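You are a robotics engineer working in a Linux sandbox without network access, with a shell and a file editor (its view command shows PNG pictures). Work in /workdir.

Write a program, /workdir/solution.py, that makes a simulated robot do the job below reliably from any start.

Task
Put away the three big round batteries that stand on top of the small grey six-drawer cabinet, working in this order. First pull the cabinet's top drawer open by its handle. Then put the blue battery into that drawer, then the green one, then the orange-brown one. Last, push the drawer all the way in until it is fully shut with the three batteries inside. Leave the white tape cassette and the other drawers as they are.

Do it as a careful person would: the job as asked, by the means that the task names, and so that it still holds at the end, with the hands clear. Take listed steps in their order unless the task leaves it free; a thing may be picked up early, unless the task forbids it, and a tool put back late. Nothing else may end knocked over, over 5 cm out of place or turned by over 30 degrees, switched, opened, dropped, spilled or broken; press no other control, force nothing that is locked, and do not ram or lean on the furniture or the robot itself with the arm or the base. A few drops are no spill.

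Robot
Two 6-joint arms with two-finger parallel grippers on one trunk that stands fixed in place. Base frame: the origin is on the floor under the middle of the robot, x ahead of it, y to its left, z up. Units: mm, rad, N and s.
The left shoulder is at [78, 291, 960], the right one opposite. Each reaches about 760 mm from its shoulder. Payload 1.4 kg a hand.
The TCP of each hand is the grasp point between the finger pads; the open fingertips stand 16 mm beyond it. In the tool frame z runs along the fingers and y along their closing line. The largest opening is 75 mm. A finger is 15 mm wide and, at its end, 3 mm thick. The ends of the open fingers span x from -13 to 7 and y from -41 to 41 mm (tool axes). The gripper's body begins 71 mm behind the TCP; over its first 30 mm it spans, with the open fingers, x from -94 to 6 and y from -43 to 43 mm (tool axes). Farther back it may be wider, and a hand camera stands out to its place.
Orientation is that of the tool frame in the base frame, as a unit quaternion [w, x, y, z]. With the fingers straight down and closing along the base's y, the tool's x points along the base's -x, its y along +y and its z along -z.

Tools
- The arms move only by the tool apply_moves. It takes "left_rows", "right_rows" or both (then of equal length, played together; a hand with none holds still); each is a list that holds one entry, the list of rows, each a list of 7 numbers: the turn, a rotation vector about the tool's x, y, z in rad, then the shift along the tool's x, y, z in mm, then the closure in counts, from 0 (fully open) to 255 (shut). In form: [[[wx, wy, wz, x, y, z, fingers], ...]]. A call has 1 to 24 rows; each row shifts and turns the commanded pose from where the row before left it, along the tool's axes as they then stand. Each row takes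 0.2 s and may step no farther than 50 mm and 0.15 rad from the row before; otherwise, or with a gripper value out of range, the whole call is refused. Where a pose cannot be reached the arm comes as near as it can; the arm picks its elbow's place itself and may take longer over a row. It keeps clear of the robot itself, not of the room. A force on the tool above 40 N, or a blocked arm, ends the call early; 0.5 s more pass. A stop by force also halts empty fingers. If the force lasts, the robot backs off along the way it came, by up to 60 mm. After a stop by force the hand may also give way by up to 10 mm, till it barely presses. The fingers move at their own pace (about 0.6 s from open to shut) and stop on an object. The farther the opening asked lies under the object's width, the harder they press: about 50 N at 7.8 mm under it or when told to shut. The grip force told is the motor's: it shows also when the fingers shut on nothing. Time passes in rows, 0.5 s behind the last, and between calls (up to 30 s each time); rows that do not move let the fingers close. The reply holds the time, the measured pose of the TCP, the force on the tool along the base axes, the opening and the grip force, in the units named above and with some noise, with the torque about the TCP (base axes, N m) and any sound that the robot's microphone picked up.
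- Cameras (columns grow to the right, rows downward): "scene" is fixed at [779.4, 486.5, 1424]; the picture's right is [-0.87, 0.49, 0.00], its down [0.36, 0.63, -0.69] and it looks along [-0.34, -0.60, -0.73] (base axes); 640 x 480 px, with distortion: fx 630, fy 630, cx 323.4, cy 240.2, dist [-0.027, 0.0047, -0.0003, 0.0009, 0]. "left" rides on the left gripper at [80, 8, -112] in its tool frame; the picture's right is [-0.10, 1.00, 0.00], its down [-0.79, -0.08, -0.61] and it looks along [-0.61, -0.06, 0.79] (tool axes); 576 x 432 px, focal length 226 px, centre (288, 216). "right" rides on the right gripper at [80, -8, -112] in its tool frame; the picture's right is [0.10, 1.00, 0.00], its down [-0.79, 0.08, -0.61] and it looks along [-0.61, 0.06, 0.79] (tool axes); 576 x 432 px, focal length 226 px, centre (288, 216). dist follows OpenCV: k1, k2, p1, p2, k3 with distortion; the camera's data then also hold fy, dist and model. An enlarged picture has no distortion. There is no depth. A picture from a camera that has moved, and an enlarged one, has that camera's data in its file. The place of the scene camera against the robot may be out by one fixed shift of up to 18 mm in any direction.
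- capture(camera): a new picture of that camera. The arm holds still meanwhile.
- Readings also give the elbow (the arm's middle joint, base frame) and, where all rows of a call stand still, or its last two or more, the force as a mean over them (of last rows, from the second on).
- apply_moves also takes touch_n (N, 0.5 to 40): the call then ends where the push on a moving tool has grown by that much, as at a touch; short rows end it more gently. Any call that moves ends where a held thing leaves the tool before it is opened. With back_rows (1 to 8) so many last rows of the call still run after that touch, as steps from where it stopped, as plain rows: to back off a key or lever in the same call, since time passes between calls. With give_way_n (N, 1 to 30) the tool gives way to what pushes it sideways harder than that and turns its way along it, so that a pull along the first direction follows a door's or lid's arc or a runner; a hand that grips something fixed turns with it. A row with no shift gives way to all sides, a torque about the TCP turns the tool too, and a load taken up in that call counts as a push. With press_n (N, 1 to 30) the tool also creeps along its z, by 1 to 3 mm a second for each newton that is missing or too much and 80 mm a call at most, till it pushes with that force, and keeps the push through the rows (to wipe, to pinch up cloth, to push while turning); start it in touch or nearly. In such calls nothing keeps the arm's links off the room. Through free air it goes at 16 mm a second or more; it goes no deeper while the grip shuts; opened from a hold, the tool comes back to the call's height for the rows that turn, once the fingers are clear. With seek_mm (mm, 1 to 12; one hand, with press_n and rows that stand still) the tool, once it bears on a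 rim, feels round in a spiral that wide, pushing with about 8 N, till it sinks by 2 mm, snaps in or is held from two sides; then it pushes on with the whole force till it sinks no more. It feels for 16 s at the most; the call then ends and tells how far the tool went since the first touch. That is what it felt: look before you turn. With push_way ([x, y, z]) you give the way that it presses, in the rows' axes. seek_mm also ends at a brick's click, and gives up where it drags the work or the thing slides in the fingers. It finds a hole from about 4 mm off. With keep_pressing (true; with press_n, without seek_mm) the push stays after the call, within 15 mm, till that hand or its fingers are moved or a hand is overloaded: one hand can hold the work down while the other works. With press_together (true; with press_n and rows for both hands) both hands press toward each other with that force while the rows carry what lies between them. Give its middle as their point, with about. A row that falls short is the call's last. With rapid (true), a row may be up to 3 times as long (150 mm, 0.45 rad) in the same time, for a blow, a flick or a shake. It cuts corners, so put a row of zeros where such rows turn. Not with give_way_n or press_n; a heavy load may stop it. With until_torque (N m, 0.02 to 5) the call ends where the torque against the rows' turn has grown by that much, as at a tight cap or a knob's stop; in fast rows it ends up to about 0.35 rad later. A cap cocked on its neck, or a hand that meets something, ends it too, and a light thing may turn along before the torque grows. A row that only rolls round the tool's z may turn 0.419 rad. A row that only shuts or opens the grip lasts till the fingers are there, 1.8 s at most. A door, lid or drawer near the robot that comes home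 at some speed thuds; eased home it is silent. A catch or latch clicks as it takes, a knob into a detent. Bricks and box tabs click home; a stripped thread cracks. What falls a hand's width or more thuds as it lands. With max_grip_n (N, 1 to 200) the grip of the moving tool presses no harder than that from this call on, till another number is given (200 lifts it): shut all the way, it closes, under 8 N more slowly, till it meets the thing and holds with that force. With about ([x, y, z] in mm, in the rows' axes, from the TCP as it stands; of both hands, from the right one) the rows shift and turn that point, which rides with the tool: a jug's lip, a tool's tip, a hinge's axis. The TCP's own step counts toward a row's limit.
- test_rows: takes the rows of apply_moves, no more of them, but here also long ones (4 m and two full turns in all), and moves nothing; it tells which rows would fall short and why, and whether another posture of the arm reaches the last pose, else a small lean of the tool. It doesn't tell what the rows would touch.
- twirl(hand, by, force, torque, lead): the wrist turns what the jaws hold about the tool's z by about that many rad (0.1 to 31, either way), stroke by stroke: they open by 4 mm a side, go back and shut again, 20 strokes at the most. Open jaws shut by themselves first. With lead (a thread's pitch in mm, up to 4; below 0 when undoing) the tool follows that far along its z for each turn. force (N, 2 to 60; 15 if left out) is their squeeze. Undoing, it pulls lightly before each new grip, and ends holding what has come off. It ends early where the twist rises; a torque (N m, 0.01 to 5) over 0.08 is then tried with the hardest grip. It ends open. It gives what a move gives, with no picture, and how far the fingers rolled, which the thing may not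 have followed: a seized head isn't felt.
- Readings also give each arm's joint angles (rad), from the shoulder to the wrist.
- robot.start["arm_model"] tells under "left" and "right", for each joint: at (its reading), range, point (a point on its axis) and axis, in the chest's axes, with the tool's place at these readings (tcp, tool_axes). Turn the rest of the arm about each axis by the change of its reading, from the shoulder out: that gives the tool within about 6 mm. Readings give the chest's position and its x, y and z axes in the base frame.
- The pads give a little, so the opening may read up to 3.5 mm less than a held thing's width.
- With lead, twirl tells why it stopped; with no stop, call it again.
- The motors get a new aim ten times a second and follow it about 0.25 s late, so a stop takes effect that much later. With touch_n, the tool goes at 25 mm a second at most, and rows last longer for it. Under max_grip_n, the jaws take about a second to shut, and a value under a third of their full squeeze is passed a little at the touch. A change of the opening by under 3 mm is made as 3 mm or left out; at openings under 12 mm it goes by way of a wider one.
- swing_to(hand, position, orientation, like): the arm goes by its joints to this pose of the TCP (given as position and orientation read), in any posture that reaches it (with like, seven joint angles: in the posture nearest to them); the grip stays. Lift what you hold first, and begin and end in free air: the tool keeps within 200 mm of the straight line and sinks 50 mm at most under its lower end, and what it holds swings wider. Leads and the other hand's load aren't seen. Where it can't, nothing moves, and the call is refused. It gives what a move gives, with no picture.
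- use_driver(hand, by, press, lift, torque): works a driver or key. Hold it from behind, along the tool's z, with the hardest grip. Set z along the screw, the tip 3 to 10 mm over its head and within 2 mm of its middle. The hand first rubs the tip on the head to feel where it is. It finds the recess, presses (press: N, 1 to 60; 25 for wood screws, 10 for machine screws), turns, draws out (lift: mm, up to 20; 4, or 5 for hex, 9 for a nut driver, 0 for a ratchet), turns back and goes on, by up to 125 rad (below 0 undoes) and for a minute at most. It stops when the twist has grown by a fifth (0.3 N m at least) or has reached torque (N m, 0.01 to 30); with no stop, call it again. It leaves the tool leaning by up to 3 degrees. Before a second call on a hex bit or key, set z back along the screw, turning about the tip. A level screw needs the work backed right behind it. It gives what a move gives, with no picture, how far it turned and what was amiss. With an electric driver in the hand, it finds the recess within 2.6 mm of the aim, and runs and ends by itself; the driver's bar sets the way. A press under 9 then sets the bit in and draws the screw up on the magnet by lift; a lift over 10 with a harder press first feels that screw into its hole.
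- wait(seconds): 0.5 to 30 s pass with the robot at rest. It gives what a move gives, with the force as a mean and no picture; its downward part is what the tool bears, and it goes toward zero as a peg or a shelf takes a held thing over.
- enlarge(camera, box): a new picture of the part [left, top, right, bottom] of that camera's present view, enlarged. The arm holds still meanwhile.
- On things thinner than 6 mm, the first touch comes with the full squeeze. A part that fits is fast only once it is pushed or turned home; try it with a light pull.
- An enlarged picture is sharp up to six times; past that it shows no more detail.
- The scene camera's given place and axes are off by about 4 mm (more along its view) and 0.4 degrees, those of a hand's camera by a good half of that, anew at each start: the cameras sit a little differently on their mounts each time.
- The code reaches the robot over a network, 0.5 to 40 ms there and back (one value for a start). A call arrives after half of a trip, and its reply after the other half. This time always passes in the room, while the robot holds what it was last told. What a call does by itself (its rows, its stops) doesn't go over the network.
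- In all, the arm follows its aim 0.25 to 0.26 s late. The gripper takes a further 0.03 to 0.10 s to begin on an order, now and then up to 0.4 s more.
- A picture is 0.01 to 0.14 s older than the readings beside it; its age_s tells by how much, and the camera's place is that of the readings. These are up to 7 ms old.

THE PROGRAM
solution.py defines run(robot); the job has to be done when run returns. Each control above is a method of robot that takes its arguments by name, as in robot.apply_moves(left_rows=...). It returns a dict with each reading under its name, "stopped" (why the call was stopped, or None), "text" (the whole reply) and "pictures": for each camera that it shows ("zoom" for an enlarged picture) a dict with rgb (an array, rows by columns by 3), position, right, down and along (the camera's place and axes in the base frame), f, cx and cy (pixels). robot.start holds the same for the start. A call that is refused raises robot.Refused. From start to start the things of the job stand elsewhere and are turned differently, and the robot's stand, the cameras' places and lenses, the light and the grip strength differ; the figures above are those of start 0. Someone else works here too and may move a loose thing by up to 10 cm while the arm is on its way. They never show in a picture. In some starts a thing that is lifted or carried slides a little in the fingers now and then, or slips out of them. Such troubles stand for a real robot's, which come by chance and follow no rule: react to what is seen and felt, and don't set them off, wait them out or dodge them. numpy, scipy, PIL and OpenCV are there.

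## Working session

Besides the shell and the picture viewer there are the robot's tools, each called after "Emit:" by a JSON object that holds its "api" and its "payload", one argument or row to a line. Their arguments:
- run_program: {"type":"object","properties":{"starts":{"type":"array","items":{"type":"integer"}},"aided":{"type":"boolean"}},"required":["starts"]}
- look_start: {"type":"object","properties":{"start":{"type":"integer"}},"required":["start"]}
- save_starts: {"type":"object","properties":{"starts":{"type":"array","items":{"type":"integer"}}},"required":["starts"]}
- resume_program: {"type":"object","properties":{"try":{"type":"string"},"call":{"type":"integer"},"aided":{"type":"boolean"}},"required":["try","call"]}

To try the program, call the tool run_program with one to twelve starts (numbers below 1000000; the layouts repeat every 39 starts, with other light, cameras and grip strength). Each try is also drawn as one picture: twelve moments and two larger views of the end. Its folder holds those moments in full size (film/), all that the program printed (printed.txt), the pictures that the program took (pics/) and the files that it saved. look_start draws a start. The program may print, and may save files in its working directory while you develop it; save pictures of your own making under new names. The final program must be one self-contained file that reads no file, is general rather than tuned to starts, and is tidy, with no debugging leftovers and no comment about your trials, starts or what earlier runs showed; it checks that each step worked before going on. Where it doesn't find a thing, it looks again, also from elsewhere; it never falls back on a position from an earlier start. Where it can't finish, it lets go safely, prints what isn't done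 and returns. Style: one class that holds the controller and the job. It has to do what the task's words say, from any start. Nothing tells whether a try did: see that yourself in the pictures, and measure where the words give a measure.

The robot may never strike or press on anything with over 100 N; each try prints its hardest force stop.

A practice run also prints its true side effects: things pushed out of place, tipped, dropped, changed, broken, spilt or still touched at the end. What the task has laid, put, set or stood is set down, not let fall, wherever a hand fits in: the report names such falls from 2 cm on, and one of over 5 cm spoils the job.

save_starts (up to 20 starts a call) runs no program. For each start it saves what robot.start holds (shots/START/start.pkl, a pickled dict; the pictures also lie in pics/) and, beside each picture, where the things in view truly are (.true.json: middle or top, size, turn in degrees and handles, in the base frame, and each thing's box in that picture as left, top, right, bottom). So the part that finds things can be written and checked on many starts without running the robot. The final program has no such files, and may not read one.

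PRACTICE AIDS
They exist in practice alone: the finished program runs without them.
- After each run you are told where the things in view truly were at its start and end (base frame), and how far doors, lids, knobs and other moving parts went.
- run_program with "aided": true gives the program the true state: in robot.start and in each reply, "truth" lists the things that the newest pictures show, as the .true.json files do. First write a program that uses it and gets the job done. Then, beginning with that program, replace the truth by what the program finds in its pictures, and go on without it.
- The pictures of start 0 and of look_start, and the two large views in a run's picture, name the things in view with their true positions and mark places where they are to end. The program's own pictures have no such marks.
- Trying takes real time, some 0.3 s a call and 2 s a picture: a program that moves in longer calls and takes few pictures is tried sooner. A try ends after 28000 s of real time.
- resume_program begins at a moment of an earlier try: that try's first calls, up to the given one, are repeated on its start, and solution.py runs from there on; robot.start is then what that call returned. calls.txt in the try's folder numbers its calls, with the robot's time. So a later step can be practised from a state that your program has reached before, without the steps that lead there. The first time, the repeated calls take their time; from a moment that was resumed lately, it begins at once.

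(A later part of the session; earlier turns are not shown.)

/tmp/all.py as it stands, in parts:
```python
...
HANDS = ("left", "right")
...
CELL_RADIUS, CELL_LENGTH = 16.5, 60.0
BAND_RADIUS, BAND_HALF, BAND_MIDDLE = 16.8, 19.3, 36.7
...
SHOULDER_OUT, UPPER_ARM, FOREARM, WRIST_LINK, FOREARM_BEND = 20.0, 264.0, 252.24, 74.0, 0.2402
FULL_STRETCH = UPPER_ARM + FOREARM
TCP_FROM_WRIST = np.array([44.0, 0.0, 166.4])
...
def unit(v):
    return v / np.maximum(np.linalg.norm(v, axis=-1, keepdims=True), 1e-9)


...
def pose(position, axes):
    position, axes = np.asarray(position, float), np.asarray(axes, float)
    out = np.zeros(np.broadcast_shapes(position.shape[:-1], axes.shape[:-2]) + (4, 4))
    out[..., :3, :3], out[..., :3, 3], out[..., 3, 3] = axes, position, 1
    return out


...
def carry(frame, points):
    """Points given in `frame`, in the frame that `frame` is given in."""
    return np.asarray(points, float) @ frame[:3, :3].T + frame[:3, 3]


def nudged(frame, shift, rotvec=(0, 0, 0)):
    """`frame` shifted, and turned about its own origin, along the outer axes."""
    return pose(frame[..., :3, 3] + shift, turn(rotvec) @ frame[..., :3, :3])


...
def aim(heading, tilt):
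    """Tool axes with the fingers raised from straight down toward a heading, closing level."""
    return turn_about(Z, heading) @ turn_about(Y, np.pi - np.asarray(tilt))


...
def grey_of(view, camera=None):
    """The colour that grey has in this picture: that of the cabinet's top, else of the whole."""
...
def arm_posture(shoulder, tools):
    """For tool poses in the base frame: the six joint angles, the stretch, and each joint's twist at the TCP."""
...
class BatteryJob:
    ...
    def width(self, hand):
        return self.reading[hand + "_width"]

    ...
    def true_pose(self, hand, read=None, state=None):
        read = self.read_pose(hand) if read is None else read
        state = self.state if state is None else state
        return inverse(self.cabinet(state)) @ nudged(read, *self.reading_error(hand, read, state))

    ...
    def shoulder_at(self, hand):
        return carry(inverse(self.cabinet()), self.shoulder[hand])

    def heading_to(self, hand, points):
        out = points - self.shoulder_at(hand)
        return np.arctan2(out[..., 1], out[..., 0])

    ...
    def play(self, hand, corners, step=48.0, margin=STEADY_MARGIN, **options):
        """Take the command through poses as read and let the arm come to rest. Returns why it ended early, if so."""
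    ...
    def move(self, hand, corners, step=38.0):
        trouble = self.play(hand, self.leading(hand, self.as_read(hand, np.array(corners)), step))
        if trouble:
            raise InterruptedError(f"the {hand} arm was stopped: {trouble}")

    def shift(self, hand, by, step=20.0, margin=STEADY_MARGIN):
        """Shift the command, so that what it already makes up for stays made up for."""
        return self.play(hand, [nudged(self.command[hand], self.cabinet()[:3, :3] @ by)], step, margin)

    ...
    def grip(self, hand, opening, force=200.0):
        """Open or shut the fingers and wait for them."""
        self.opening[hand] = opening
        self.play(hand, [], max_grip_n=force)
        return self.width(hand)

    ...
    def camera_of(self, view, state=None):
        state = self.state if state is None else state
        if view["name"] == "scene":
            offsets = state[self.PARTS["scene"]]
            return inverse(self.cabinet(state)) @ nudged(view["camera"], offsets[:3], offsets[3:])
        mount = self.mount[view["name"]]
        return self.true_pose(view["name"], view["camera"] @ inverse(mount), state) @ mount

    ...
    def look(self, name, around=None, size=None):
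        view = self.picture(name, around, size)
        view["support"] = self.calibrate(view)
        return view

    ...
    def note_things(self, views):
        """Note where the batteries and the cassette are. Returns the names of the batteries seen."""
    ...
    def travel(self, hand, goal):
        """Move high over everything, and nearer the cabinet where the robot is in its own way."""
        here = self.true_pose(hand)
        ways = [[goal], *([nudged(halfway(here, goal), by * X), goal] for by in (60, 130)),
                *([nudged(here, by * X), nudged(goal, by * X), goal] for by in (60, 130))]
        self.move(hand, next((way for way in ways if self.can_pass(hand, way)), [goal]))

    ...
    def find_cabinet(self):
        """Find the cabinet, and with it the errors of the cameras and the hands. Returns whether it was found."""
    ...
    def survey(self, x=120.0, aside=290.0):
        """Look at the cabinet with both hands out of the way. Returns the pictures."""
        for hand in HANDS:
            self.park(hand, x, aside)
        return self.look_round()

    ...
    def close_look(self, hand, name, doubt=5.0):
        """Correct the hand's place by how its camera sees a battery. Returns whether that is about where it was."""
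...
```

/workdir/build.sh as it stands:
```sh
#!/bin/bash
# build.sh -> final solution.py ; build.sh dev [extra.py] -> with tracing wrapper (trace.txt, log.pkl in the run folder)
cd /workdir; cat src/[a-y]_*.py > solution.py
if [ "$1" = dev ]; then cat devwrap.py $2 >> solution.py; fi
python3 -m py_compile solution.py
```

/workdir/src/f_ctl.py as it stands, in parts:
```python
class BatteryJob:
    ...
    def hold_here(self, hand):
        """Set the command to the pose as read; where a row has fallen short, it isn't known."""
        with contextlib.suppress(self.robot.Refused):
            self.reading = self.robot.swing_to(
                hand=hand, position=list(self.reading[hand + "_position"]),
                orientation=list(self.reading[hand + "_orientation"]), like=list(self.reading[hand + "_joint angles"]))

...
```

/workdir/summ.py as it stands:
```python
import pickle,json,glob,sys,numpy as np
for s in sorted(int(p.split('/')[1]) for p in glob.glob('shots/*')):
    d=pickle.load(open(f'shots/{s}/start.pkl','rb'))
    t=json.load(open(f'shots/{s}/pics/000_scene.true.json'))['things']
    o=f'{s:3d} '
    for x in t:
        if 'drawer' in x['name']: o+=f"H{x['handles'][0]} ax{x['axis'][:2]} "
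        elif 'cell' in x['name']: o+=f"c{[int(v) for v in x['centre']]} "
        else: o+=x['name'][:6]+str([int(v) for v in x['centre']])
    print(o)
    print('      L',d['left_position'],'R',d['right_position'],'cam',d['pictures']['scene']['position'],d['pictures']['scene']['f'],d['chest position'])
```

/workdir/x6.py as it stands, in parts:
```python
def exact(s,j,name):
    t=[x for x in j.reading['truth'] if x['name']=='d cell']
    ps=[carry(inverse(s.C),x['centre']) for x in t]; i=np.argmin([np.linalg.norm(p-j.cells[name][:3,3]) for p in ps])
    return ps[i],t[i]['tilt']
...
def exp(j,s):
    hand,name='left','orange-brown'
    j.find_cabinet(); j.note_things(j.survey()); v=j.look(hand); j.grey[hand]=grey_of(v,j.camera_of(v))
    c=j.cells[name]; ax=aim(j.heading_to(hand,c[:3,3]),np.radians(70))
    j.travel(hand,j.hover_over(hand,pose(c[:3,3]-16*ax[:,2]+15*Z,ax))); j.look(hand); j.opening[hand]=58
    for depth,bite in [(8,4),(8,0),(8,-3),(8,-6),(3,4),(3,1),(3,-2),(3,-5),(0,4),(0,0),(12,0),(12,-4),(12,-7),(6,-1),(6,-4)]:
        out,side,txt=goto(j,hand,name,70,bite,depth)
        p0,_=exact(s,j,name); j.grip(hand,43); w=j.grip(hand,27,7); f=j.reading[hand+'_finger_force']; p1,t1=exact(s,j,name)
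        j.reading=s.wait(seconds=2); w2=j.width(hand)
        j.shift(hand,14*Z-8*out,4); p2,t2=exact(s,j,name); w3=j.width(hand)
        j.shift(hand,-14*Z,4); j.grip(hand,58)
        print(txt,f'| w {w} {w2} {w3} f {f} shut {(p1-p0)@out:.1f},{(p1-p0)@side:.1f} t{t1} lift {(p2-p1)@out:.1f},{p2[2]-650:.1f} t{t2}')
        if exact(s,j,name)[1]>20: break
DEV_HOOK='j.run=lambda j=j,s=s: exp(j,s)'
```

Emit:
{"api": "run_program", "payload": {
  "starts": [33,72],
  "aided": true
}}

```text
start 33: the program ran to its end; ended at 352 s after 282 calls; force stops 0; side effects: none; picture: runs/042_start33/film.png
truly, at the start (base frame, mm): top manuals cabinet drawer middle [648.0, -70.0, 537.0], slid to 0.0 (shut 0.0, open 315.0); d cell middle [611.0, -183.0, 650.0], turned 18.0 degrees; d cell middle [586.0, -71.0, 650.0], turned 148.0 degrees; d cell middle [677.0, 46.0, 650.0], turned 180.0 degrees; dehumidifier power button middle [562.0, -515.0, 920.0], slid to -0.0 (shut 0.0, open 4.0); furnace service switch middle [425.0, 498.0, 780.0], turned to 50.0 degrees (shut 0.0, open 50.0)
truly, at the end (base frame, mm): top manuals cabinet drawer middle [648.0, -70.0, 537.0], slid to 0.0 (shut 0.0, open 315.0); d cell middle [611.0, -183.0, 650.0], turned 18.0 degrees; d cell middle [586.0, -71.0, 650.0], turned 148.0 degrees; d cell middle [657.0, 289.0, 19.0], turned -75.0 degrees; new label tape cassette middle [751.0, -70.0, 630.0], turned 90.0 degrees; second manuals cabinet drawer middle [648.0, -70.0, 441.0], slid to 0.0 (shut 0.0, open 315.0); third manuals cabinet drawer middle [648.0, -70.0, 345.0], slid to 0.0 (shut 0.0, open 315.0)
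truly, parts that move: top manuals cabinet drawer slides from 0 (shut) to 315 (open) mm: 0 at the start, 0 to 0 on the way, 0 at the end; dehumidifier power button slides from 0 (shut) to 4 (open) mm: -0 at the start, -0 to -0 on the way, -0 at the end; furnace service switch turns from 0 (shut) to 50 (open) degrees: 50 at the start, 50 to 50 on the way, 50 at the end; furnace burner door turns from 0 (shut) to 100 (open) degrees: 0 at the start, 0 to 0 on the way, 0 at the end; second manuals cabinet drawer slides from 0 (shut) to 315 (open) mm: 0 at the start, 0 to 0 on the way, 0 at the end; third manuals cabinet drawer slides from 0 (shut) to 315 (open) mm: 0 at the start, 0 to 0 on the way, 0 at the end; fourth manuals cabinet drawer slides from 0 (shut) to 315 (open) mm: 0 at the start, 0 to 0 on the way, 0 at the end
True bite   7.2 depth  2.0 lat -0.6 | w 30.8 30.8 30.8 f 5.6 shut 0.5,1.3 t0 lift -10.8,0.0 t0
True bite  -0.2 depth  7.3 lat -0.3 | w 30.8 30.8 30.8 f 5.9 shut 0.3,4.5 t0 lift -13.9,0.0 t0
True bite  -3.6 depth 10.0 lat  0.5 | w 30.8 30.8 30.8 f 5.9 shut -0.6,4.1 t0 lift -14.8,0.0 t1
True bite  -4.3 depth  4.9 lat  1.4 | w 31.1 31.1 31.1 f 6.0 shut -1.1,2.8 t5 lift -14.9,0.0 t5
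False bite   4.0 depth  3.4 lat -0.2 | w 26.9 26.9 26.9 f 0.1 shut 0.0,0.0 t0 lift 0.0,0.0 t0
False bite   0.3 depth  3.1 lat  0.5 | w 26.9 26.9 26.9 f 0.1 shut 0.0,0.0 t0 lift 0.0,0.0 t0
False bite  -1.4 depth  2.8 lat -0.4 | w 27.7 27.7 27.7 f 0.1 shut 0.0,0.0 t0 lift 0.0,0.0 t0
False bite  -6.1 depth  4.8 lat  0.4 | w 27.7 27.7 27.7 f 0.0 shut 0.0,0.0 t0 lift 0.0,0.0 t0
False bite   6.3 depth -3.2 lat -0.1 | w 26.6 26.6 26.6 f 0.0 shut 0.0,0.0 t0 lift 0.0,0.0 t0
False bite  -0.0 depth  0.9 lat -0.2 | w 27.7 27.7 27.7 f 0.0 shut 0.0,0.0 t0 lift 0.0,0.0 t0
False bite  -0.3 depth 12.4 lat -0.3 | w 26.6 26.6 26.6 f 0.0 shut 0.0,0.0 t0 lift 0.0,0.0 t0
False bite  -3.6 depth 12.1 lat  0.0 | w 27.7 27.7 27.7 f 0.0 shut 0.0,0.0 t0 lift 0.0,0.0 t0
False bite  -8.9 depth 14.8 lat -0.6 | w 27.7 27.7 27.7 f 0.0 shut 0.0,0.0 t0 lift 0.0,0.0 t0
False bite  -0.8 depth  6.9 lat  0.0 | w 28.0 28.0 28.0 f 0.0 shut 0.0,0.0 t0 lift 0.0,0.0 t0
False bite  -4.5 depth  6.0 lat -0.2 | w 26.9 26.9 26.9 f 0.0 shut 0.0,0.0 t0 lift 0.0,0.0 t0

start 72: the program ran to its end; ended at 323 s after 255 calls; force stops 0; side effects: none; picture: runs/042_start72/film.png
truly, at the start (base frame, mm): top manuals cabinet drawer middle [648.0, -70.0, 537.0], slid to 0.0 (shut 0.0, open 315.0); d cell middle [611.0, -183.0, 650.0], turned 18.0 degrees; d cell middle [586.0, -71.0, 650.0], turned 148.0 degrees; d cell middle [677.0, 46.0, 650.0], turned 180.0 degrees; dehumidifier power button middle [562.0, -515.0, 920.0], slid to -0.0 (shut 0.0, open 4.0); furnace service switch middle [425.0, 498.0, 780.0], turned to 50.0 degrees (shut 0.0, open 50.0)
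truly, at the end (base frame, mm): top manuals cabinet drawer middle [648.0, -70.0, 537.0], slid to 0.0 (shut 0.0, open 315.0); d cell middle [611.0, -183.0, 650.0], turned 18.0 degrees; d cell middle [586.0, -71.0, 650.0], turned 148.0 degrees; d cell middle [633.0, 399.0, 73.0], turned -156.0 degrees; new label tape cassette middle [751.0, -70.0, 630.0], turned 90.0 degrees; dehumidifier power button middle [562.0, -515.0, 920.0], slid to -0.0 (shut 0.0, open 4.0); second manuals cabinet drawer middle [648.0, -70.0, 441.0], slid to 0.0 (shut 0.0, open 315.0); third manuals cabinet drawer middle [648.0, -70.0, 345.0], slid to 0.0 (shut 0.0, open 315.0)
truly, parts that move: top manuals cabinet drawer slides from 0 (shut) to 315 (open) mm: 0 at the start, 0 to 0 on the way, 0 at the end; dehumidifier power button slides from 0 (shut) to 4 (open) mm: -0 at the start, -0 to -0 on the way, -0 at the end; furnace service switch turns from 0 (shut) to 50 (open) degrees: 50 at the start, 50 to 50 on the way, 50 at the end; furnace burner door turns from 0 (shut) to 100 (open) degrees: 0 at the start, 0 to 0 on the way, 0 at the end; second manuals cabinet drawer slides from 0 (shut) to 315 (open) mm: 0 at the start, 0 to 0 on the way, 0 at the end; third manuals cabinet drawer slides from 0 (shut) to 315 (open) mm: 0 at the start, 0 to 0 on the way, 0 at the end; fourth manuals cabinet drawer slides from 0 (shut) to 315 (open) mm: 0 at the start, 0 to 0 on the way, 0 at the end
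True bite   5.0 depth  5.7 lat  0.2 | w 30.7 30.7 30.7 f 6.2 shut 0.0,0.0 t0 lift -14.3,0.0 t0
True bite   0.6 depth  5.3 lat  0.1 | w 30.7 30.7 30.7 f 4.9 shut 0.5,1.3 t0 lift -15.2,0.0 t0
True bite  -2.7 depth  7.5 lat -0.4 | w 30.8 30.8 30.8 f 4.8 shut 0.2,2.2 t1 lift -13.0,2.0 t1
True bite  -6.8 depth  8.6 lat -0.2 | w 30.7 30.7 30.7 f 6.3 shut 0.0,0.0 t1 lift -15.2,0.0 t1
True bite   2.4 depth  5.7 lat  0.1 | w 30.8 30.8 30.8 f 5.5 shut 0.2,2.2 t0 lift -14.8,1.0 t1
False bite   1.7 depth  3.2 lat -0.3 | w 26.7 26.7 26.7 f 0.1 shut 0.0,0.0 t0 lift 0.0,0.0 t0
False bite  -1.9 depth  2.4 lat -0.3 | w 26.7 26.7 26.7 f 0.1 shut 0.0,0.0 t0 lift 0.0,0.0 t0
False bite  -4.9 depth  2.8 lat -0.1 | w 26.7 26.7 26.7 f 0.1 shut 0.0,0.0 t0 lift 0.0,0.0 t0
False bite   3.9 depth  0.7 lat -0.3 | w 26.7 26.7 26.7 f 0.2 shut 0.0,0.0 t0 lift 0.0,0.0 t0
False bite   0.4 depth -0.2 lat  0.4 | w 26.7 26.7 26.7 f 0.1 shut 0.0,0.0 t0 lift 0.0,0.0 t0
False bite  -0.2 depth 12.0 lat -0.4 | w 26.7 26.7 26.7 f 0.0 shut 0.0,0.0 t0 lift 0.0,0.0 t0
False bite  -3.7 depth 12.3 lat -0.3 | w 27.7 27.7 27.7 f 0.1 shut 0.0,0.0 t0 lift 0.0,0.0 t0
False bite  -6.9 depth 12.1 lat -0.5 | w 26.7 26.7 26.7 f 0.0 shut 0.0,0.0 t0 lift 0.0,0.0 t0
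False bite  -2.9 depth  7.3 lat  0.2 | w 26.7 26.7 26.7 f 0.1 shut 0.0,0.0 t0 lift 0.0,0.0 t0
False bite  -5.0 depth  6.6 lat  0.1 | w 26.7 26.7 26.7 f 0.1 shut 0.0,0.0 t0 lift 0.0,0.0 t0
```

```bash
cd /workdir && python3 - <<'E'
s=open('x6.py').read()
s=s.replace("hand,name='left','orange-brown'","hand,name='right','green'")
s=s.replace("[(8,4),(8,0),(8,-3),(8,-6),(3,4),(3,1),(3,-2),(3,-5),(0,4),(0,0),(12,0),(12,-4),(12,-7),(6,-1),(6,-4)]","[(3,0),(3,-3),(3,-6),(0,3),(0,0),(0,-3),(-2,2),(8,-4),(8,-7),(8,-10),(13,-4),(13,-7),(13,-10),(5,-8)]")
s=s.replace("j.shift(hand,14*Z-8*out,4)","j.shift(hand,8*Z-10*out,4)").replace("j.shift(hand,-14*Z,4); j.grip(hand,58)","j.shift(hand,-8*Z+(10*out if w3>29 else 0),4); j.grip(hand,58)")
s=s.replace("f'| w {w} {w2} {w3} f {f} shut","f'| w {w} {w3} f {f} shut").replace("j.reading=s.wait(seconds=2); w2=j.width(hand)\n","\n").replace("        if exact(s,j,name)[1]>20: break","        if exact(s,j,name)[1]>20 or txt[0]=='F': break")
open('x6.py','w').write(s)
E
./build.sh dev x6.py; python3 summ.py 2>/dev/null | sed -n '1,3p;23,24p;28p'
```

```text
  0 H[490.0, -20.0, 552.0] ax[-1.0, 0.0] c[665, -78, 650] c[601, -27, 650] c[549, 38, 650] dehumi[562, -465, 920]
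      L [379.7, 108.0, 871.9] R [372.5, -219.6, 891.6] cam [ 779.4  486.5 1424. ] 630.0 [0.1, -0.0, 960.1]
  1 H[540.0, -70.0, 552.0] ax[-1.0, 0.0] c[789, -197, 650] c[621, -68, 650] c[632, 19, 650] dehumi[612, -515, 920]
 11 H[490.0, -70.0, 552.0] ax[-1.0, 0.0] c[666, -43, 650] c[637, 41, 650] c[751, -75, 650] dehumi[562, -515, 920]
      L [370.7, 137.9, 937.6] R [343.6, -189.9, 947.3] cam [ 197.9 -560.  1479.7] 630.0 [-0.0, -0.1, 960.0]
      L [373.5, 128.7, 919.0] R [355.3, -172.5, 876.8] cam [ 531.  -632.5 1464.1] 630.0 [0.1, -0.0, 960.0]
```

```bash
cd /workdir && sed -i "s/hand,name='right','green'/hand,name='right','blue'/" x6.py && ./build.sh dev x6.py
```

```text
(no output)
```

Emit:
{"api": "run_program", "payload": {
  "starts": [0,39,78],
  "aided": true
}}

```text
start 0: the program ran to its end; ended at 313 s after 273 calls; force stops 0; side effects: none; picture: runs/043_start0/film.png
truly, at the start (base frame, mm): top manuals cabinet drawer middle [648.0, -20.0, 537.0], slid to 0.0 (shut 0.0, open 315.0); d cell middle [665.0, -78.0, 650.0], turned -15.0 degrees; d cell middle [601.0, -27.0, 650.0], turned 171.0 degrees; d cell middle [549.0, 38.0, 650.0], turned 143.0 degrees; dehumidifier power button middle [562.0, -465.0, 920.0], slid to -0.0 (shut 0.0, open 4.0)
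truly, at the end (base frame, mm): top manuals cabinet drawer middle [648.0, -20.0, 537.0], slid to 0.0 (shut 0.0, open 315.0); d cell middle [686.0, -77.0, 650.0], turned -27.0 degrees; d cell middle [601.0, -27.0, 650.0], turned 171.0 degrees; d cell middle [549.0, 38.0, 650.0], turned 143.0 degrees; new label tape cassette middle [768.0, -20.0, 630.0], turned 90.0 degrees; second manuals cabinet drawer middle [648.0, -20.0, 441.0], slid to 0.0 (shut 0.0, open 315.0); dehumidifier cord middle [831.0, -300.0, 684.0]; dehumidifier plug middle [906.0, -230.0, 800.0], turned -90.0 degrees; third manuals cabinet drawer middle [648.0, -20.0, 345.0], slid to 0.0 (shut 0.0, open 315.0); fourth manuals cabinet drawer middle [648.0, -20.0, 249.0], slid to 0.0 (shut 0.0, open 315.0)
truly, parts that move: top manuals cabinet drawer slides from 0 (shut) to 315 (open) mm: 0 at the start, 0 to 0 on the way, 0 at the end; dehumidifier power button slides from 0 (shut) to 4 (open) mm: -0 at the start, -0 to -0 on the way, -0 at the end; furnace burner door turns from 0 (shut) to 100 (open) degrees: 0 at the start, 0 to 0 on the way, 0 at the end; second manuals cabinet drawer slides from 0 (shut) to 315 (open) mm: 0 at the start, 0 to 0 on the way, 0 at the end; third manuals cabinet drawer slides from 0 (shut) to 315 (open) mm: 0 at the start, 0 to 0 on the way, 0 at the end; fourth manuals cabinet drawer slides from 0 (shut) to 315 (open) mm: 0 at the start, 0 to 0 on the way, 0 at the end
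True bite   0.6 depth  2.0 lat  0.0 | w 28.0 28.0 f 0.1 shut 2.9,2.1 t0 lift 0.0,0.0 t0
True bite   0.1 depth -2.5 lat  0.3 | w 27.0 27.0 f 0.1 shut 1.3,0.6 t0 lift 0.0,0.0 t0
True bite  -7.2 depth  5.1 lat -0.0 | w 27.0 27.0 f 0.0 shut 0.0,0.0 t0 lift 0.0,0.0 t0
True bite   2.9 depth  0.6 lat -0.5 | w 27.0 27.0 f 0.0 shut 6.9,-1.5 t0 lift 0.0,0.0 t0
True bite   1.4 depth -3.2 lat -0.3 | w 27.0 27.0 f 0.1 shut 3.7,-1.4 t0 lift 0.0,0.0 t0
True bite  -2.3 depth  0.1 lat  0.4 | w 27.0 27.0 f 0.6 shut 0.9,-0.4 t0 lift 0.0,0.0 t0
True bite   2.2 depth -2.6 lat -0.0 | w 27.0 27.0 f 0.0 shut 3.7,-1.4 t0 lift 0.0,0.0 t0
True bite  -5.1 depth 10.2 lat  0.9 | w 27.0 27.0 f 0.0 shut 0.0,0.0 t0 lift 0.0,0.0 t0
True bite  -7.0 depth  8.2 lat -0.1 | w 27.2 27.0 f 0.1 shut 0.6,-1.3 t0 lift 0.0,0.0 t0
True bite -10.6 depth  9.8 lat -0.5 | w 28.0 28.0 f 0.1 shut 0.0,0.0 t0 lift 0.0,0.0 t0
True bite  -4.2 depth 13.7 lat  0.7 | w 27.5 27.0 f 1.8 shut -0.3,-0.9 t0 lift 0.0,0.0 t0
True bite  -8.2 depth 13.8 lat -0.9 | w 28.0 28.0 f 0.0 shut 0.2,-2.2 t0 lift 0.0,0.0 t0
True bite  -7.8 depth  9.6 lat  0.1 | w 27.2 27.0 f 0.0 shut 0.0,0.0 t0 lift 0.0,0.0 t0
True bite  -6.8 depth  1.7 lat -0.2 | w 27.0 27.0 f 0.0 shut 0.0,0.0 t0 lift 0.0,0.0 t0

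start 39: the program ran to its end; ended at 138 s after 115 calls; force stops 0; side effects: none; picture: runs/043_start39/film.png
truly, at the start (base frame, mm): top manuals cabinet drawer middle [648.0, -20.0, 537.0], slid to 0.0 (shut 0.0, open 315.0); d cell middle [665.0, -78.0, 650.0], turned -15.0 degrees; d cell middle [601.0, -27.0, 650.0], turned 171.0 degrees; d cell middle [549.0, 38.0, 650.0], turned 143.0 degrees; dehumidifier power button middle [562.0, -465.0, 920.0], slid to -0.0 (shut 0.0, open 4.0)
truly, at the end (base frame, mm): top manuals cabinet drawer middle [648.0, -20.0, 537.0], slid to 0.0 (shut 0.0, open 315.0); d cell middle [656.0, -81.0, 650.0], turned -3.0 degrees; d cell middle [601.0, -27.0, 650.0], turned 171.0 degrees; d cell middle [549.0, 38.0, 650.0], turned 143.0 degrees; new label tape cassette middle [768.0, -20.0, 630.0], turned 90.0 degrees; second manuals cabinet drawer middle [648.0, -20.0, 441.0], slid to 0.0 (shut 0.0, open 315.0); dehumidifier cord middle [831.0, -300.0, 684.0]; dehumidifier plug middle [906.0, -230.0, 800.0], turned -90.0 degrees; third manuals cabinet drawer middle [648.0, -20.0, 345.0], slid to 0.0 (shut 0.0, open 315.0); fourth manuals cabinet drawer middle [648.0, -20.0, 249.0], slid to 0.0 (shut 0.0, open 315.0); furnace burner door middle [248.0, 593.0, 1160.0], turned to 0.0 degrees (shut 0.0, open 100.0)
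truly, parts that move: top manuals cabinet drawer slides from 0 (shut) to 315 (open) mm: 0 at the start, 0 to 0 on the way, 0 at the end; dehumidifier power button slides from 0 (shut) to 4 (open) mm: -0 at the start, -0 to -0 on the way, -0 at the end; furnace burner door turns from 0 (shut) to 100 (open) degrees: 0 at the start, 0 to 0 on the way, 0 at the end; second manuals cabinet drawer slides from 0 (shut) to 315 (open) mm: 0 at the start, 0 to 0 on the way, 0 at the end; third manuals cabinet drawer slides from 0 (shut) to 315 (open) mm: 0 at the start, 0 to 0 on the way, 0 at the end; fourth manuals cabinet drawer slides from 0 (shut) to 315 (open) mm: 0 at the start, 0 to 0 on the way, 0 at the end
True bite   0.1 depth  3.7 lat -0.4 | w 30.7 30.7 f 5.6 shut 3.8,-1.4 t1 lift -14.9,0.0 t0
True bite  -1.0 depth -0.0 lat -0.2 | w 30.7 30.7 f 5.1 shut 0.3,-2.2 t0 lift -12.6,0.0 t0
True bite  -5.4 depth  2.7 lat  0.1 | w 30.7 30.7 f 4.8 shut 0.0,0.0 t0 lift -7.6,2.0 t9
True bite   2.9 depth  0.8 lat  0.0 | w 30.7 30.7 f 5.4 shut 0.6,-1.3 t0 lift -13.9,0.0 t0
True bite   0.2 depth  1.1 lat  0.1 | w 30.7 30.7 f 6.4 shut 0.0,0.0 t0 lift -13.9,0.0 t0
False bite  -2.9 depth -0.8 lat -0.2 | w 30.8 30.8 f 5.6 shut -0.5,4.4 t0 lift -9.5,0.0 t0

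start 78: the program ran to its end; ended at 314 s after 276 calls; force stops 0; side effects: none; picture: runs/043_start78/film.png
truly, at the start (base frame, mm): top manuals cabinet drawer middle [648.0, -20.0, 537.0], slid to 0.0 (shut 0.0, open 315.0); d cell middle [665.0, -78.0, 650.0], turned -15.0 degrees; d cell middle [601.0, -27.0, 650.0], turned 171.0 degrees; d cell middle [549.0, 38.0, 650.0], turned 143.0 degrees; furnace service switch middle [425.0, 548.0, 780.0], turned to 50.0 degrees (shut 0.0, open 50.0)
truly, at the end (base frame, mm): top manuals cabinet drawer middle [648.0, -20.0, 537.0], slid to 0.0 (shut 0.0, open 315.0); d cell middle [670.0, -92.0, 650.0], turned 11.0 degrees; d cell middle [601.0, -27.0, 650.0], turned 171.0 degrees; d cell middle [549.0, 38.0, 650.0], turned 143.0 degrees; new label tape cassette middle [768.0, -20.0, 630.0], turned 90.0 degrees; second manuals cabinet drawer middle [648.0, -20.0, 441.0], slid to 0.0 (shut 0.0, open 315.0); dehumidifier cord middle [831.0, -300.0, 684.0]; dehumidifier plug middle [906.0, -230.0, 800.0], turned -90.0 degrees; furnace service switch middle [425.0, 548.0, 780.0], turned to 50.0 degrees (shut 0.0, open 50.0); third manuals cabinet drawer middle [648.0, -20.0, 345.0], slid to 0.0 (shut 0.0, open 315.0); furnace burner door middle [248.0, 593.0, 1160.0], turned to 0.0 degrees (shut 0.0, open 100.0)
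truly, parts that move: top manuals cabinet drawer slides from 0 (shut) to 315 (open) mm: 0 at the start, 0 to 0 on the way, 0 at the end; furnace service switch turns from 0 (shut) to 50 (open) degrees: 50 at the start, 50 to 50 on the way, 50 at the end; furnace burner door turns from 0 (shut) to 100 (open) degrees: 0 at the start, 0 to 0 on the way, 0 at the end; second manuals cabinet drawer slides from 0 (shut) to 315 (open) mm: 0 at the start, 0 to 0 on the way, 0 at the end; third manuals cabinet drawer slides from 0 (shut) to 315 (open) mm: 0 at the start, 0 to 0 on the way, 0 at the end; fourth manuals cabinet drawer slides from 0 (shut) to 315 (open) mm: 0 at the start, 0 to 0 on the way, 0 at the end
True bite  -0.1 depth  3.3 lat  0.4 | w 30.6 30.6 f 5.7 shut 1.9,-0.7 t1 lift -13.9,0.0 t0
True bite  -2.6 depth  2.7 lat -0.1 | w 30.6 30.6 f 4.6 shut -0.3,-0.9 t1 lift -13.0,0.0 t1
True bite  -7.8 depth  6.2 lat  0.5 | w 26.7 26.7 f 0.2 shut 0.6,-1.3 t0 lift 0.0,0.0 t0
True bite   4.9 depth -3.1 lat  0.3 | w 26.7 26.7 f 0.1 shut 0.0,0.0 t0 lift 0.0,0.0 t0
True bite  -0.7 depth  0.3 lat  0.3 | w 30.6 30.6 f 5.5 shut -0.3,-0.9 t0 lift -12.6,0.0 t1
True bite  -3.6 depth  0.1 lat -0.1 | w 26.7 26.7 f 0.1 shut 2.2,0.3 t0 lift 0.0,0.0 t0
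True bite   1.7 depth -2.8 lat -0.1 | w 30.6 30.6 f 5.2 shut 0.3,-2.2 t1 lift -12.6,0.0 t0
True bite  -2.3 depth  5.6 lat -0.4 | w 30.6 30.6 f 4.2 shut 0.6,-1.3 t1 lift -14.9,0.0 t0
True bite  -6.6 depth  8.5 lat  0.2 | w 28.5 28.5 f 0.1 shut 2.1,-2.9 t0 lift 0.0,0.0 t0
True bite -10.4 depth  8.9 lat -0.2 | w 26.5 26.5 f 0.2 shut 0.0,0.0 t0 lift 0.0,0.0 t0
True bite  -3.9 depth 11.8 lat  0.1 | w 30.6 30.6 f 5.9 shut 2.2,0.3 t1 lift -10.8,0.0 t1
True bite  -7.4 depth 13.6 lat -0.3 | w 26.9 26.9 f 0.0 shut 2.1,-2.9 t0 lift 0.0,0.0 t0
True bite  -9.7 depth 12.9 lat -0.2 | w 26.9 26.9 f 0.1 shut 0.6,-1.3 t0 lift 0.0,0.0 t0
True bite  -7.3 depth  5.4 lat  0.1 | w 26.9 26.9 f 0.6 shut -0.3,-0.9 t1 lift 0.0,0.0 t0
```

```bash
cd /workdir
cat > x7.py <<'E'
def bread(j,h): return j.reading[h+'_joint angles'][3]-FOREARM_BEND
def exp(j,s):
    j.find_cabinet(); j.note_things(j.survey())
    name,hand=max(((n,min(HANDS,key=lambda h:np.linalg.norm((c[:3,3]-j.shoulder_at(h))[:2]))) for n,c in j.cells.items()),key=lambda a:np.linalg.norm((j.cells[a[0]][:3,3]-j.shoulder_at(a[1]))[:2]))
    v=j.look(hand); j.grey[hand]=grey_of(v,j.camera_of(v))
    c=j.cells[name]; ax=aim(j.heading_to(hand,c[:3,3]),np.radians(70)); out=unit(ax[:,2]*[1,1,0])
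    g=pose(c[:3,3]+(CELL_LENGTH-BAND_MIDDLE-4)*Z-16*ax[:,2],ax)
    j.travel(hand,nudged(g,90*Z-60*out)); j.look(hand)
    j.move(hand,[nudged(g,25*Z-40*out)],15); j.close_look(hand,name,8); base=j.sighted[hand]
    j.shift(hand,80*out,margin=4)
    def rep():
        j.reading=s.wait(seconds=1.0); j.sighted[hand]=np.zeros(3)+rep.last; ok=j.close_look(hand,name,10); rep.last=j.sighted[hand]
        tip=carry(j.true_pose(hand),16*Z)-j.cells[name][:3,3]; a,st,_=arm_posture(j.shoulder[hand],j.command[hand]); q=j.reading[hand+'_joint angles']
        print(f"m {FULL_STRETCH-st:5.2f} b {bread(j,hand):.3f} q2 {q[1]:.3f} bite {tip@out:5.1f} z {tip[2]-23.3:5.1f}",'' if ok else '?',end=' | ')
    rep.last=base; rep()
    for d in [1,.8,.6,.4,.3,.2,.2,.2,.2,.2,.2,.2,.2,.2,.2,.2]:
        cmd=j.command[hand]; w=cmd[:3,3]-cmd[:3,:3]@(TCP_FROM_WRIST+74*Z)
        j.play(hand,[nudged(cmd,d*unit(w-j.shoulder[hand]))],margin=-9); rep()
        if bread(j,hand)<-0.03: break
DEV_HOOK='j.run=lambda j=j,s=s: exp(j,s)'
E
./build.sh dev x7.py
```

```text
(no output)
```

Emit:
{"api": "run_program", "payload": {
  "starts": [19,11],
  "aided": true
}}

```text
start 19: the program ran to its end; ended at 73 s after 69 calls; force stops 0; side effects: none; picture: runs/044_start19/film.png
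truly, at the start (base frame, mm): top manuals cabinet drawer middle [698.0, -20.0, 537.0], slid to 0.0 (shut 0.0, open 315.0); d cell middle [757.0, -75.0, 650.0], turned -73.0 degrees; d cell middle [664.0, -126.0, 650.0], turned -136.0 degrees; d cell middle [662.0, -45.0, 650.0], turned -52.0 degrees; dehumidifier power button middle [612.0, -465.0, 920.0], slid to -0.0 (shut 0.0, open 4.0)
truly, at the end (base frame, mm): top manuals cabinet drawer middle [698.0, -20.0, 537.0], slid to 0.0 (shut 0.0, open 315.0); d cell middle [757.0, -75.0, 650.0], turned -73.0 degrees; d cell middle [664.0, -126.0, 650.0], turned -136.0 degrees; d cell middle [662.0, -45.0, 650.0], turned -52.0 degrees; new label tape cassette middle [830.0, -20.0, 630.0], turned 90.0 degrees; dehumidifier cord middle [881.0, -300.0, 684.0]; dehumidifier plug middle [956.0, -230.0, 800.0], turned -90.0 degrees; second manuals cabinet drawer middle [698.0, -20.0, 441.0], slid to 0.0 (shut 0.0, open 315.0); furnace service switch middle [475.0, 548.0, 780.0], turned to 50.0 degrees (shut 0.0, open 50.0); third manuals cabinet drawer middle [698.0, -20.0, 345.0], slid to 0.0 (shut 0.0, open 315.0); furnace burner door middle [298.0, 593.0, 1160.0], turned to 0.0 degrees (shut 0.0, open 100.0)
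truly, parts that move: top manuals cabinet drawer slides from 0 (shut) to 315 (open) mm: 0 at the start, 0 to 0 on the way, 0 at the end; dehumidifier power button slides from 0 (shut) to 4 (open) mm: -0 at the start, -0 to -0 on the way, -0 at the end; furnace burner door turns from 0 (shut) to 100 (open) degrees: 0 at the start, 0 to 0 on the way, 0 at the end; second manuals cabinet drawer slides from 0 (shut) to 315 (open) mm: 0 at the start, 0 to 0 on the way, 0 at the end; third manuals cabinet drawer slides from 0 (shut) to 315 (open) mm: 0 at the start, 0 to 0 on the way, 0 at the end; fourth manuals cabinet drawer slides from 0 (shut) to 315 (open) mm: 0 at the start, 0 to 0 on the way, 0 at the end; furnace service switch turns from 0 (shut) to 50 (open) degrees: 50 at the start, 50 to 50 on the way, 50 at the end
m  4.00 b 0.207 q2 1.740 bite  -9.8 z   9.2 ? | m  3.00 b 0.177 q2 1.763 bite -11.7 z   2.8 ? | m  2.20 b 0.161 q2 1.775 bite -23.4 z   2.3  | m  1.60 b 0.114 q2 1.794 bite -25.7 z   7.4  | m  1.20 b 0.116 q2 1.794 bite -25.9 z   7.5  | m  0.90 b 0.064 q2 1.798 bite  -6.1 z  21.7  | m  0.70 b 0.046 q2 1.822 bite  -5.8 z  21.2  | m  0.50 b 0.051 q2 1.834 bite -20.3 z  -3.0  | m  0.30 b 0.058 q2 1.834 bite -23.0 z  -2.3  | m  0.10 b 0.050 q2 1.801 bite -10.3 z  28.5 ? | m -0.10 b 0.029 q2 1.836 bite  -8.7 z   0.8  | m -0.30 b 0.029 q2 1.836 bite  -8.8 z   0.7 ? | m -0.50 b 0.031 q2 1.836 bite  -8.8 z   0.6 ? | m -0.70 b 0.081 q2 1.826 bite -26.9 z  -3.8  | m -0.90 b 0.065 q2 1.796 bite -14.6 z  26.2 ? | m -1.10 b 0.065 q2 1.796 bite  -6.7 z  23.1  | m -1.30 b 0.064 q2 1.798 bite  -6.2 z  23.2  |

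start 11: the program ran to its end; ended at 75 s after 69 calls; force stops 0; side effects: none; picture: runs/044_start11/film.png
truly, at the start (base frame, mm): top manuals cabinet drawer middle [648.0, -70.0, 537.0], slid to 0.0 (shut 0.0, open 315.0); d cell middle [666.0, -43.0, 650.0], turned -78.0 degrees; d cell middle [637.0, 41.0, 650.0], turned -146.0 degrees; d cell middle [751.0, -75.0, 650.0], turned -161.0 degrees; dehumidifier power button middle [562.0, -515.0, 920.0], slid to -0.0 (shut 0.0, open 4.0)
truly, at the end (base frame, mm): top manuals cabinet drawer middle [648.0, -70.0, 537.0], slid to 0.0 (shut 0.0, open 315.0); d cell middle [665.0, -42.0, 650.0], turned -75.0 degrees; d cell middle [637.0, 41.0, 650.0], turned -146.0 degrees; d cell middle [693.0, -90.0, 650.0], turned 167.0 degrees; new label tape cassette middle [876.0, -70.0, 630.0], turned 90.0 degrees; second manuals cabinet drawer middle [648.0, -70.0, 441.0], slid to 0.0 (shut 0.0, open 315.0); dehumidifier plug middle [906.0, -280.0, 800.0], turned -90.0 degrees; dehumidifier cord middle [831.0, -350.0, 684.0]; third manuals cabinet drawer middle [648.0, -70.0, 345.0], slid to 0.0 (shut 0.0, open 315.0); furnace burner door middle [248.0, 543.0, 1160.0], turned to 0.0 degrees (shut 0.0, open 100.0); fourth manuals cabinet drawer middle [648.0, -70.0, 249.0], slid to 0.0 (shut 0.0, open 315.0)
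truly, parts that move: top manuals cabinet drawer slides from 0 (shut) to 315 (open) mm: 0 at the start, 0 to 0 on the way, 0 at the end; dehumidifier power button slides from 0 (shut) to 4 (open) mm: -0 at the start, -0 to -0 on the way, -0 at the end; furnace burner door turns from 0 (shut) to 100 (open) degrees: 0 at the start, 0 to 0 on the way, 0 at the end; second manuals cabinet drawer slides from 0 (shut) to 315 (open) mm: 0 at the start, 0 to 0 on the way, 0 at the end; third manuals cabinet drawer slides from 0 (shut) to 315 (open) mm: 0 at the start, 0 to 0 on the way, 0 at the end; fourth manuals cabinet drawer slides from 0 (shut) to 315 (open) mm: 0 at the start, 0 to 0 on the way, 0 at the end
m  4.00 b 0.247 q2 1.717 bite   2.1 z  20.3 ? | m  3.00 b 0.202 q2 1.742 bite   2.2 z  17.1 ? | m  2.20 b 0.184 q2 1.752 bite   1.5 z  15.0 ? | m  1.60 b 0.140 q2 1.784 bite  -0.8 z   6.4 ? | m  1.20 b 0.142 q2 1.784 bite  -0.9 z   6.4 ? | m  0.90 b 0.086 q2 1.813 bite  -0.0 z   5.7 ? | m  0.70 b 0.088 q2 1.813 bite  -0.1 z   5.6 ? | m  0.50 b 0.088 q2 1.813 bite  -0.1 z   5.6 ? | m  0.30 b 0.088 q2 1.812 bite  -0.2 z   5.5 ? | m  0.10 b 0.090 q2 1.812 bite  -0.2 z   5.5 ? | m -0.10 b 0.090 q2 1.812 bite  -0.2 z   5.5 ? | m -0.30 b 0.092 q2 1.812 bite  -0.2 z   5.5 ? | m -0.50 b 0.022 q2 1.789 bite  23.3 z  63.7 ? | m -0.70 b 0.031 q2 1.813 bite   9.3 z  28.3 ? | m -0.90 b 0.029 q2 1.813 bite   9.4 z  28.3 ? | m -1.10 b 0.027 q2 1.813 bite   9.4 z  28.3 ? | m -1.30 b 0.008 q2 1.850 bite  -0.2 z   4.8 ? |
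```

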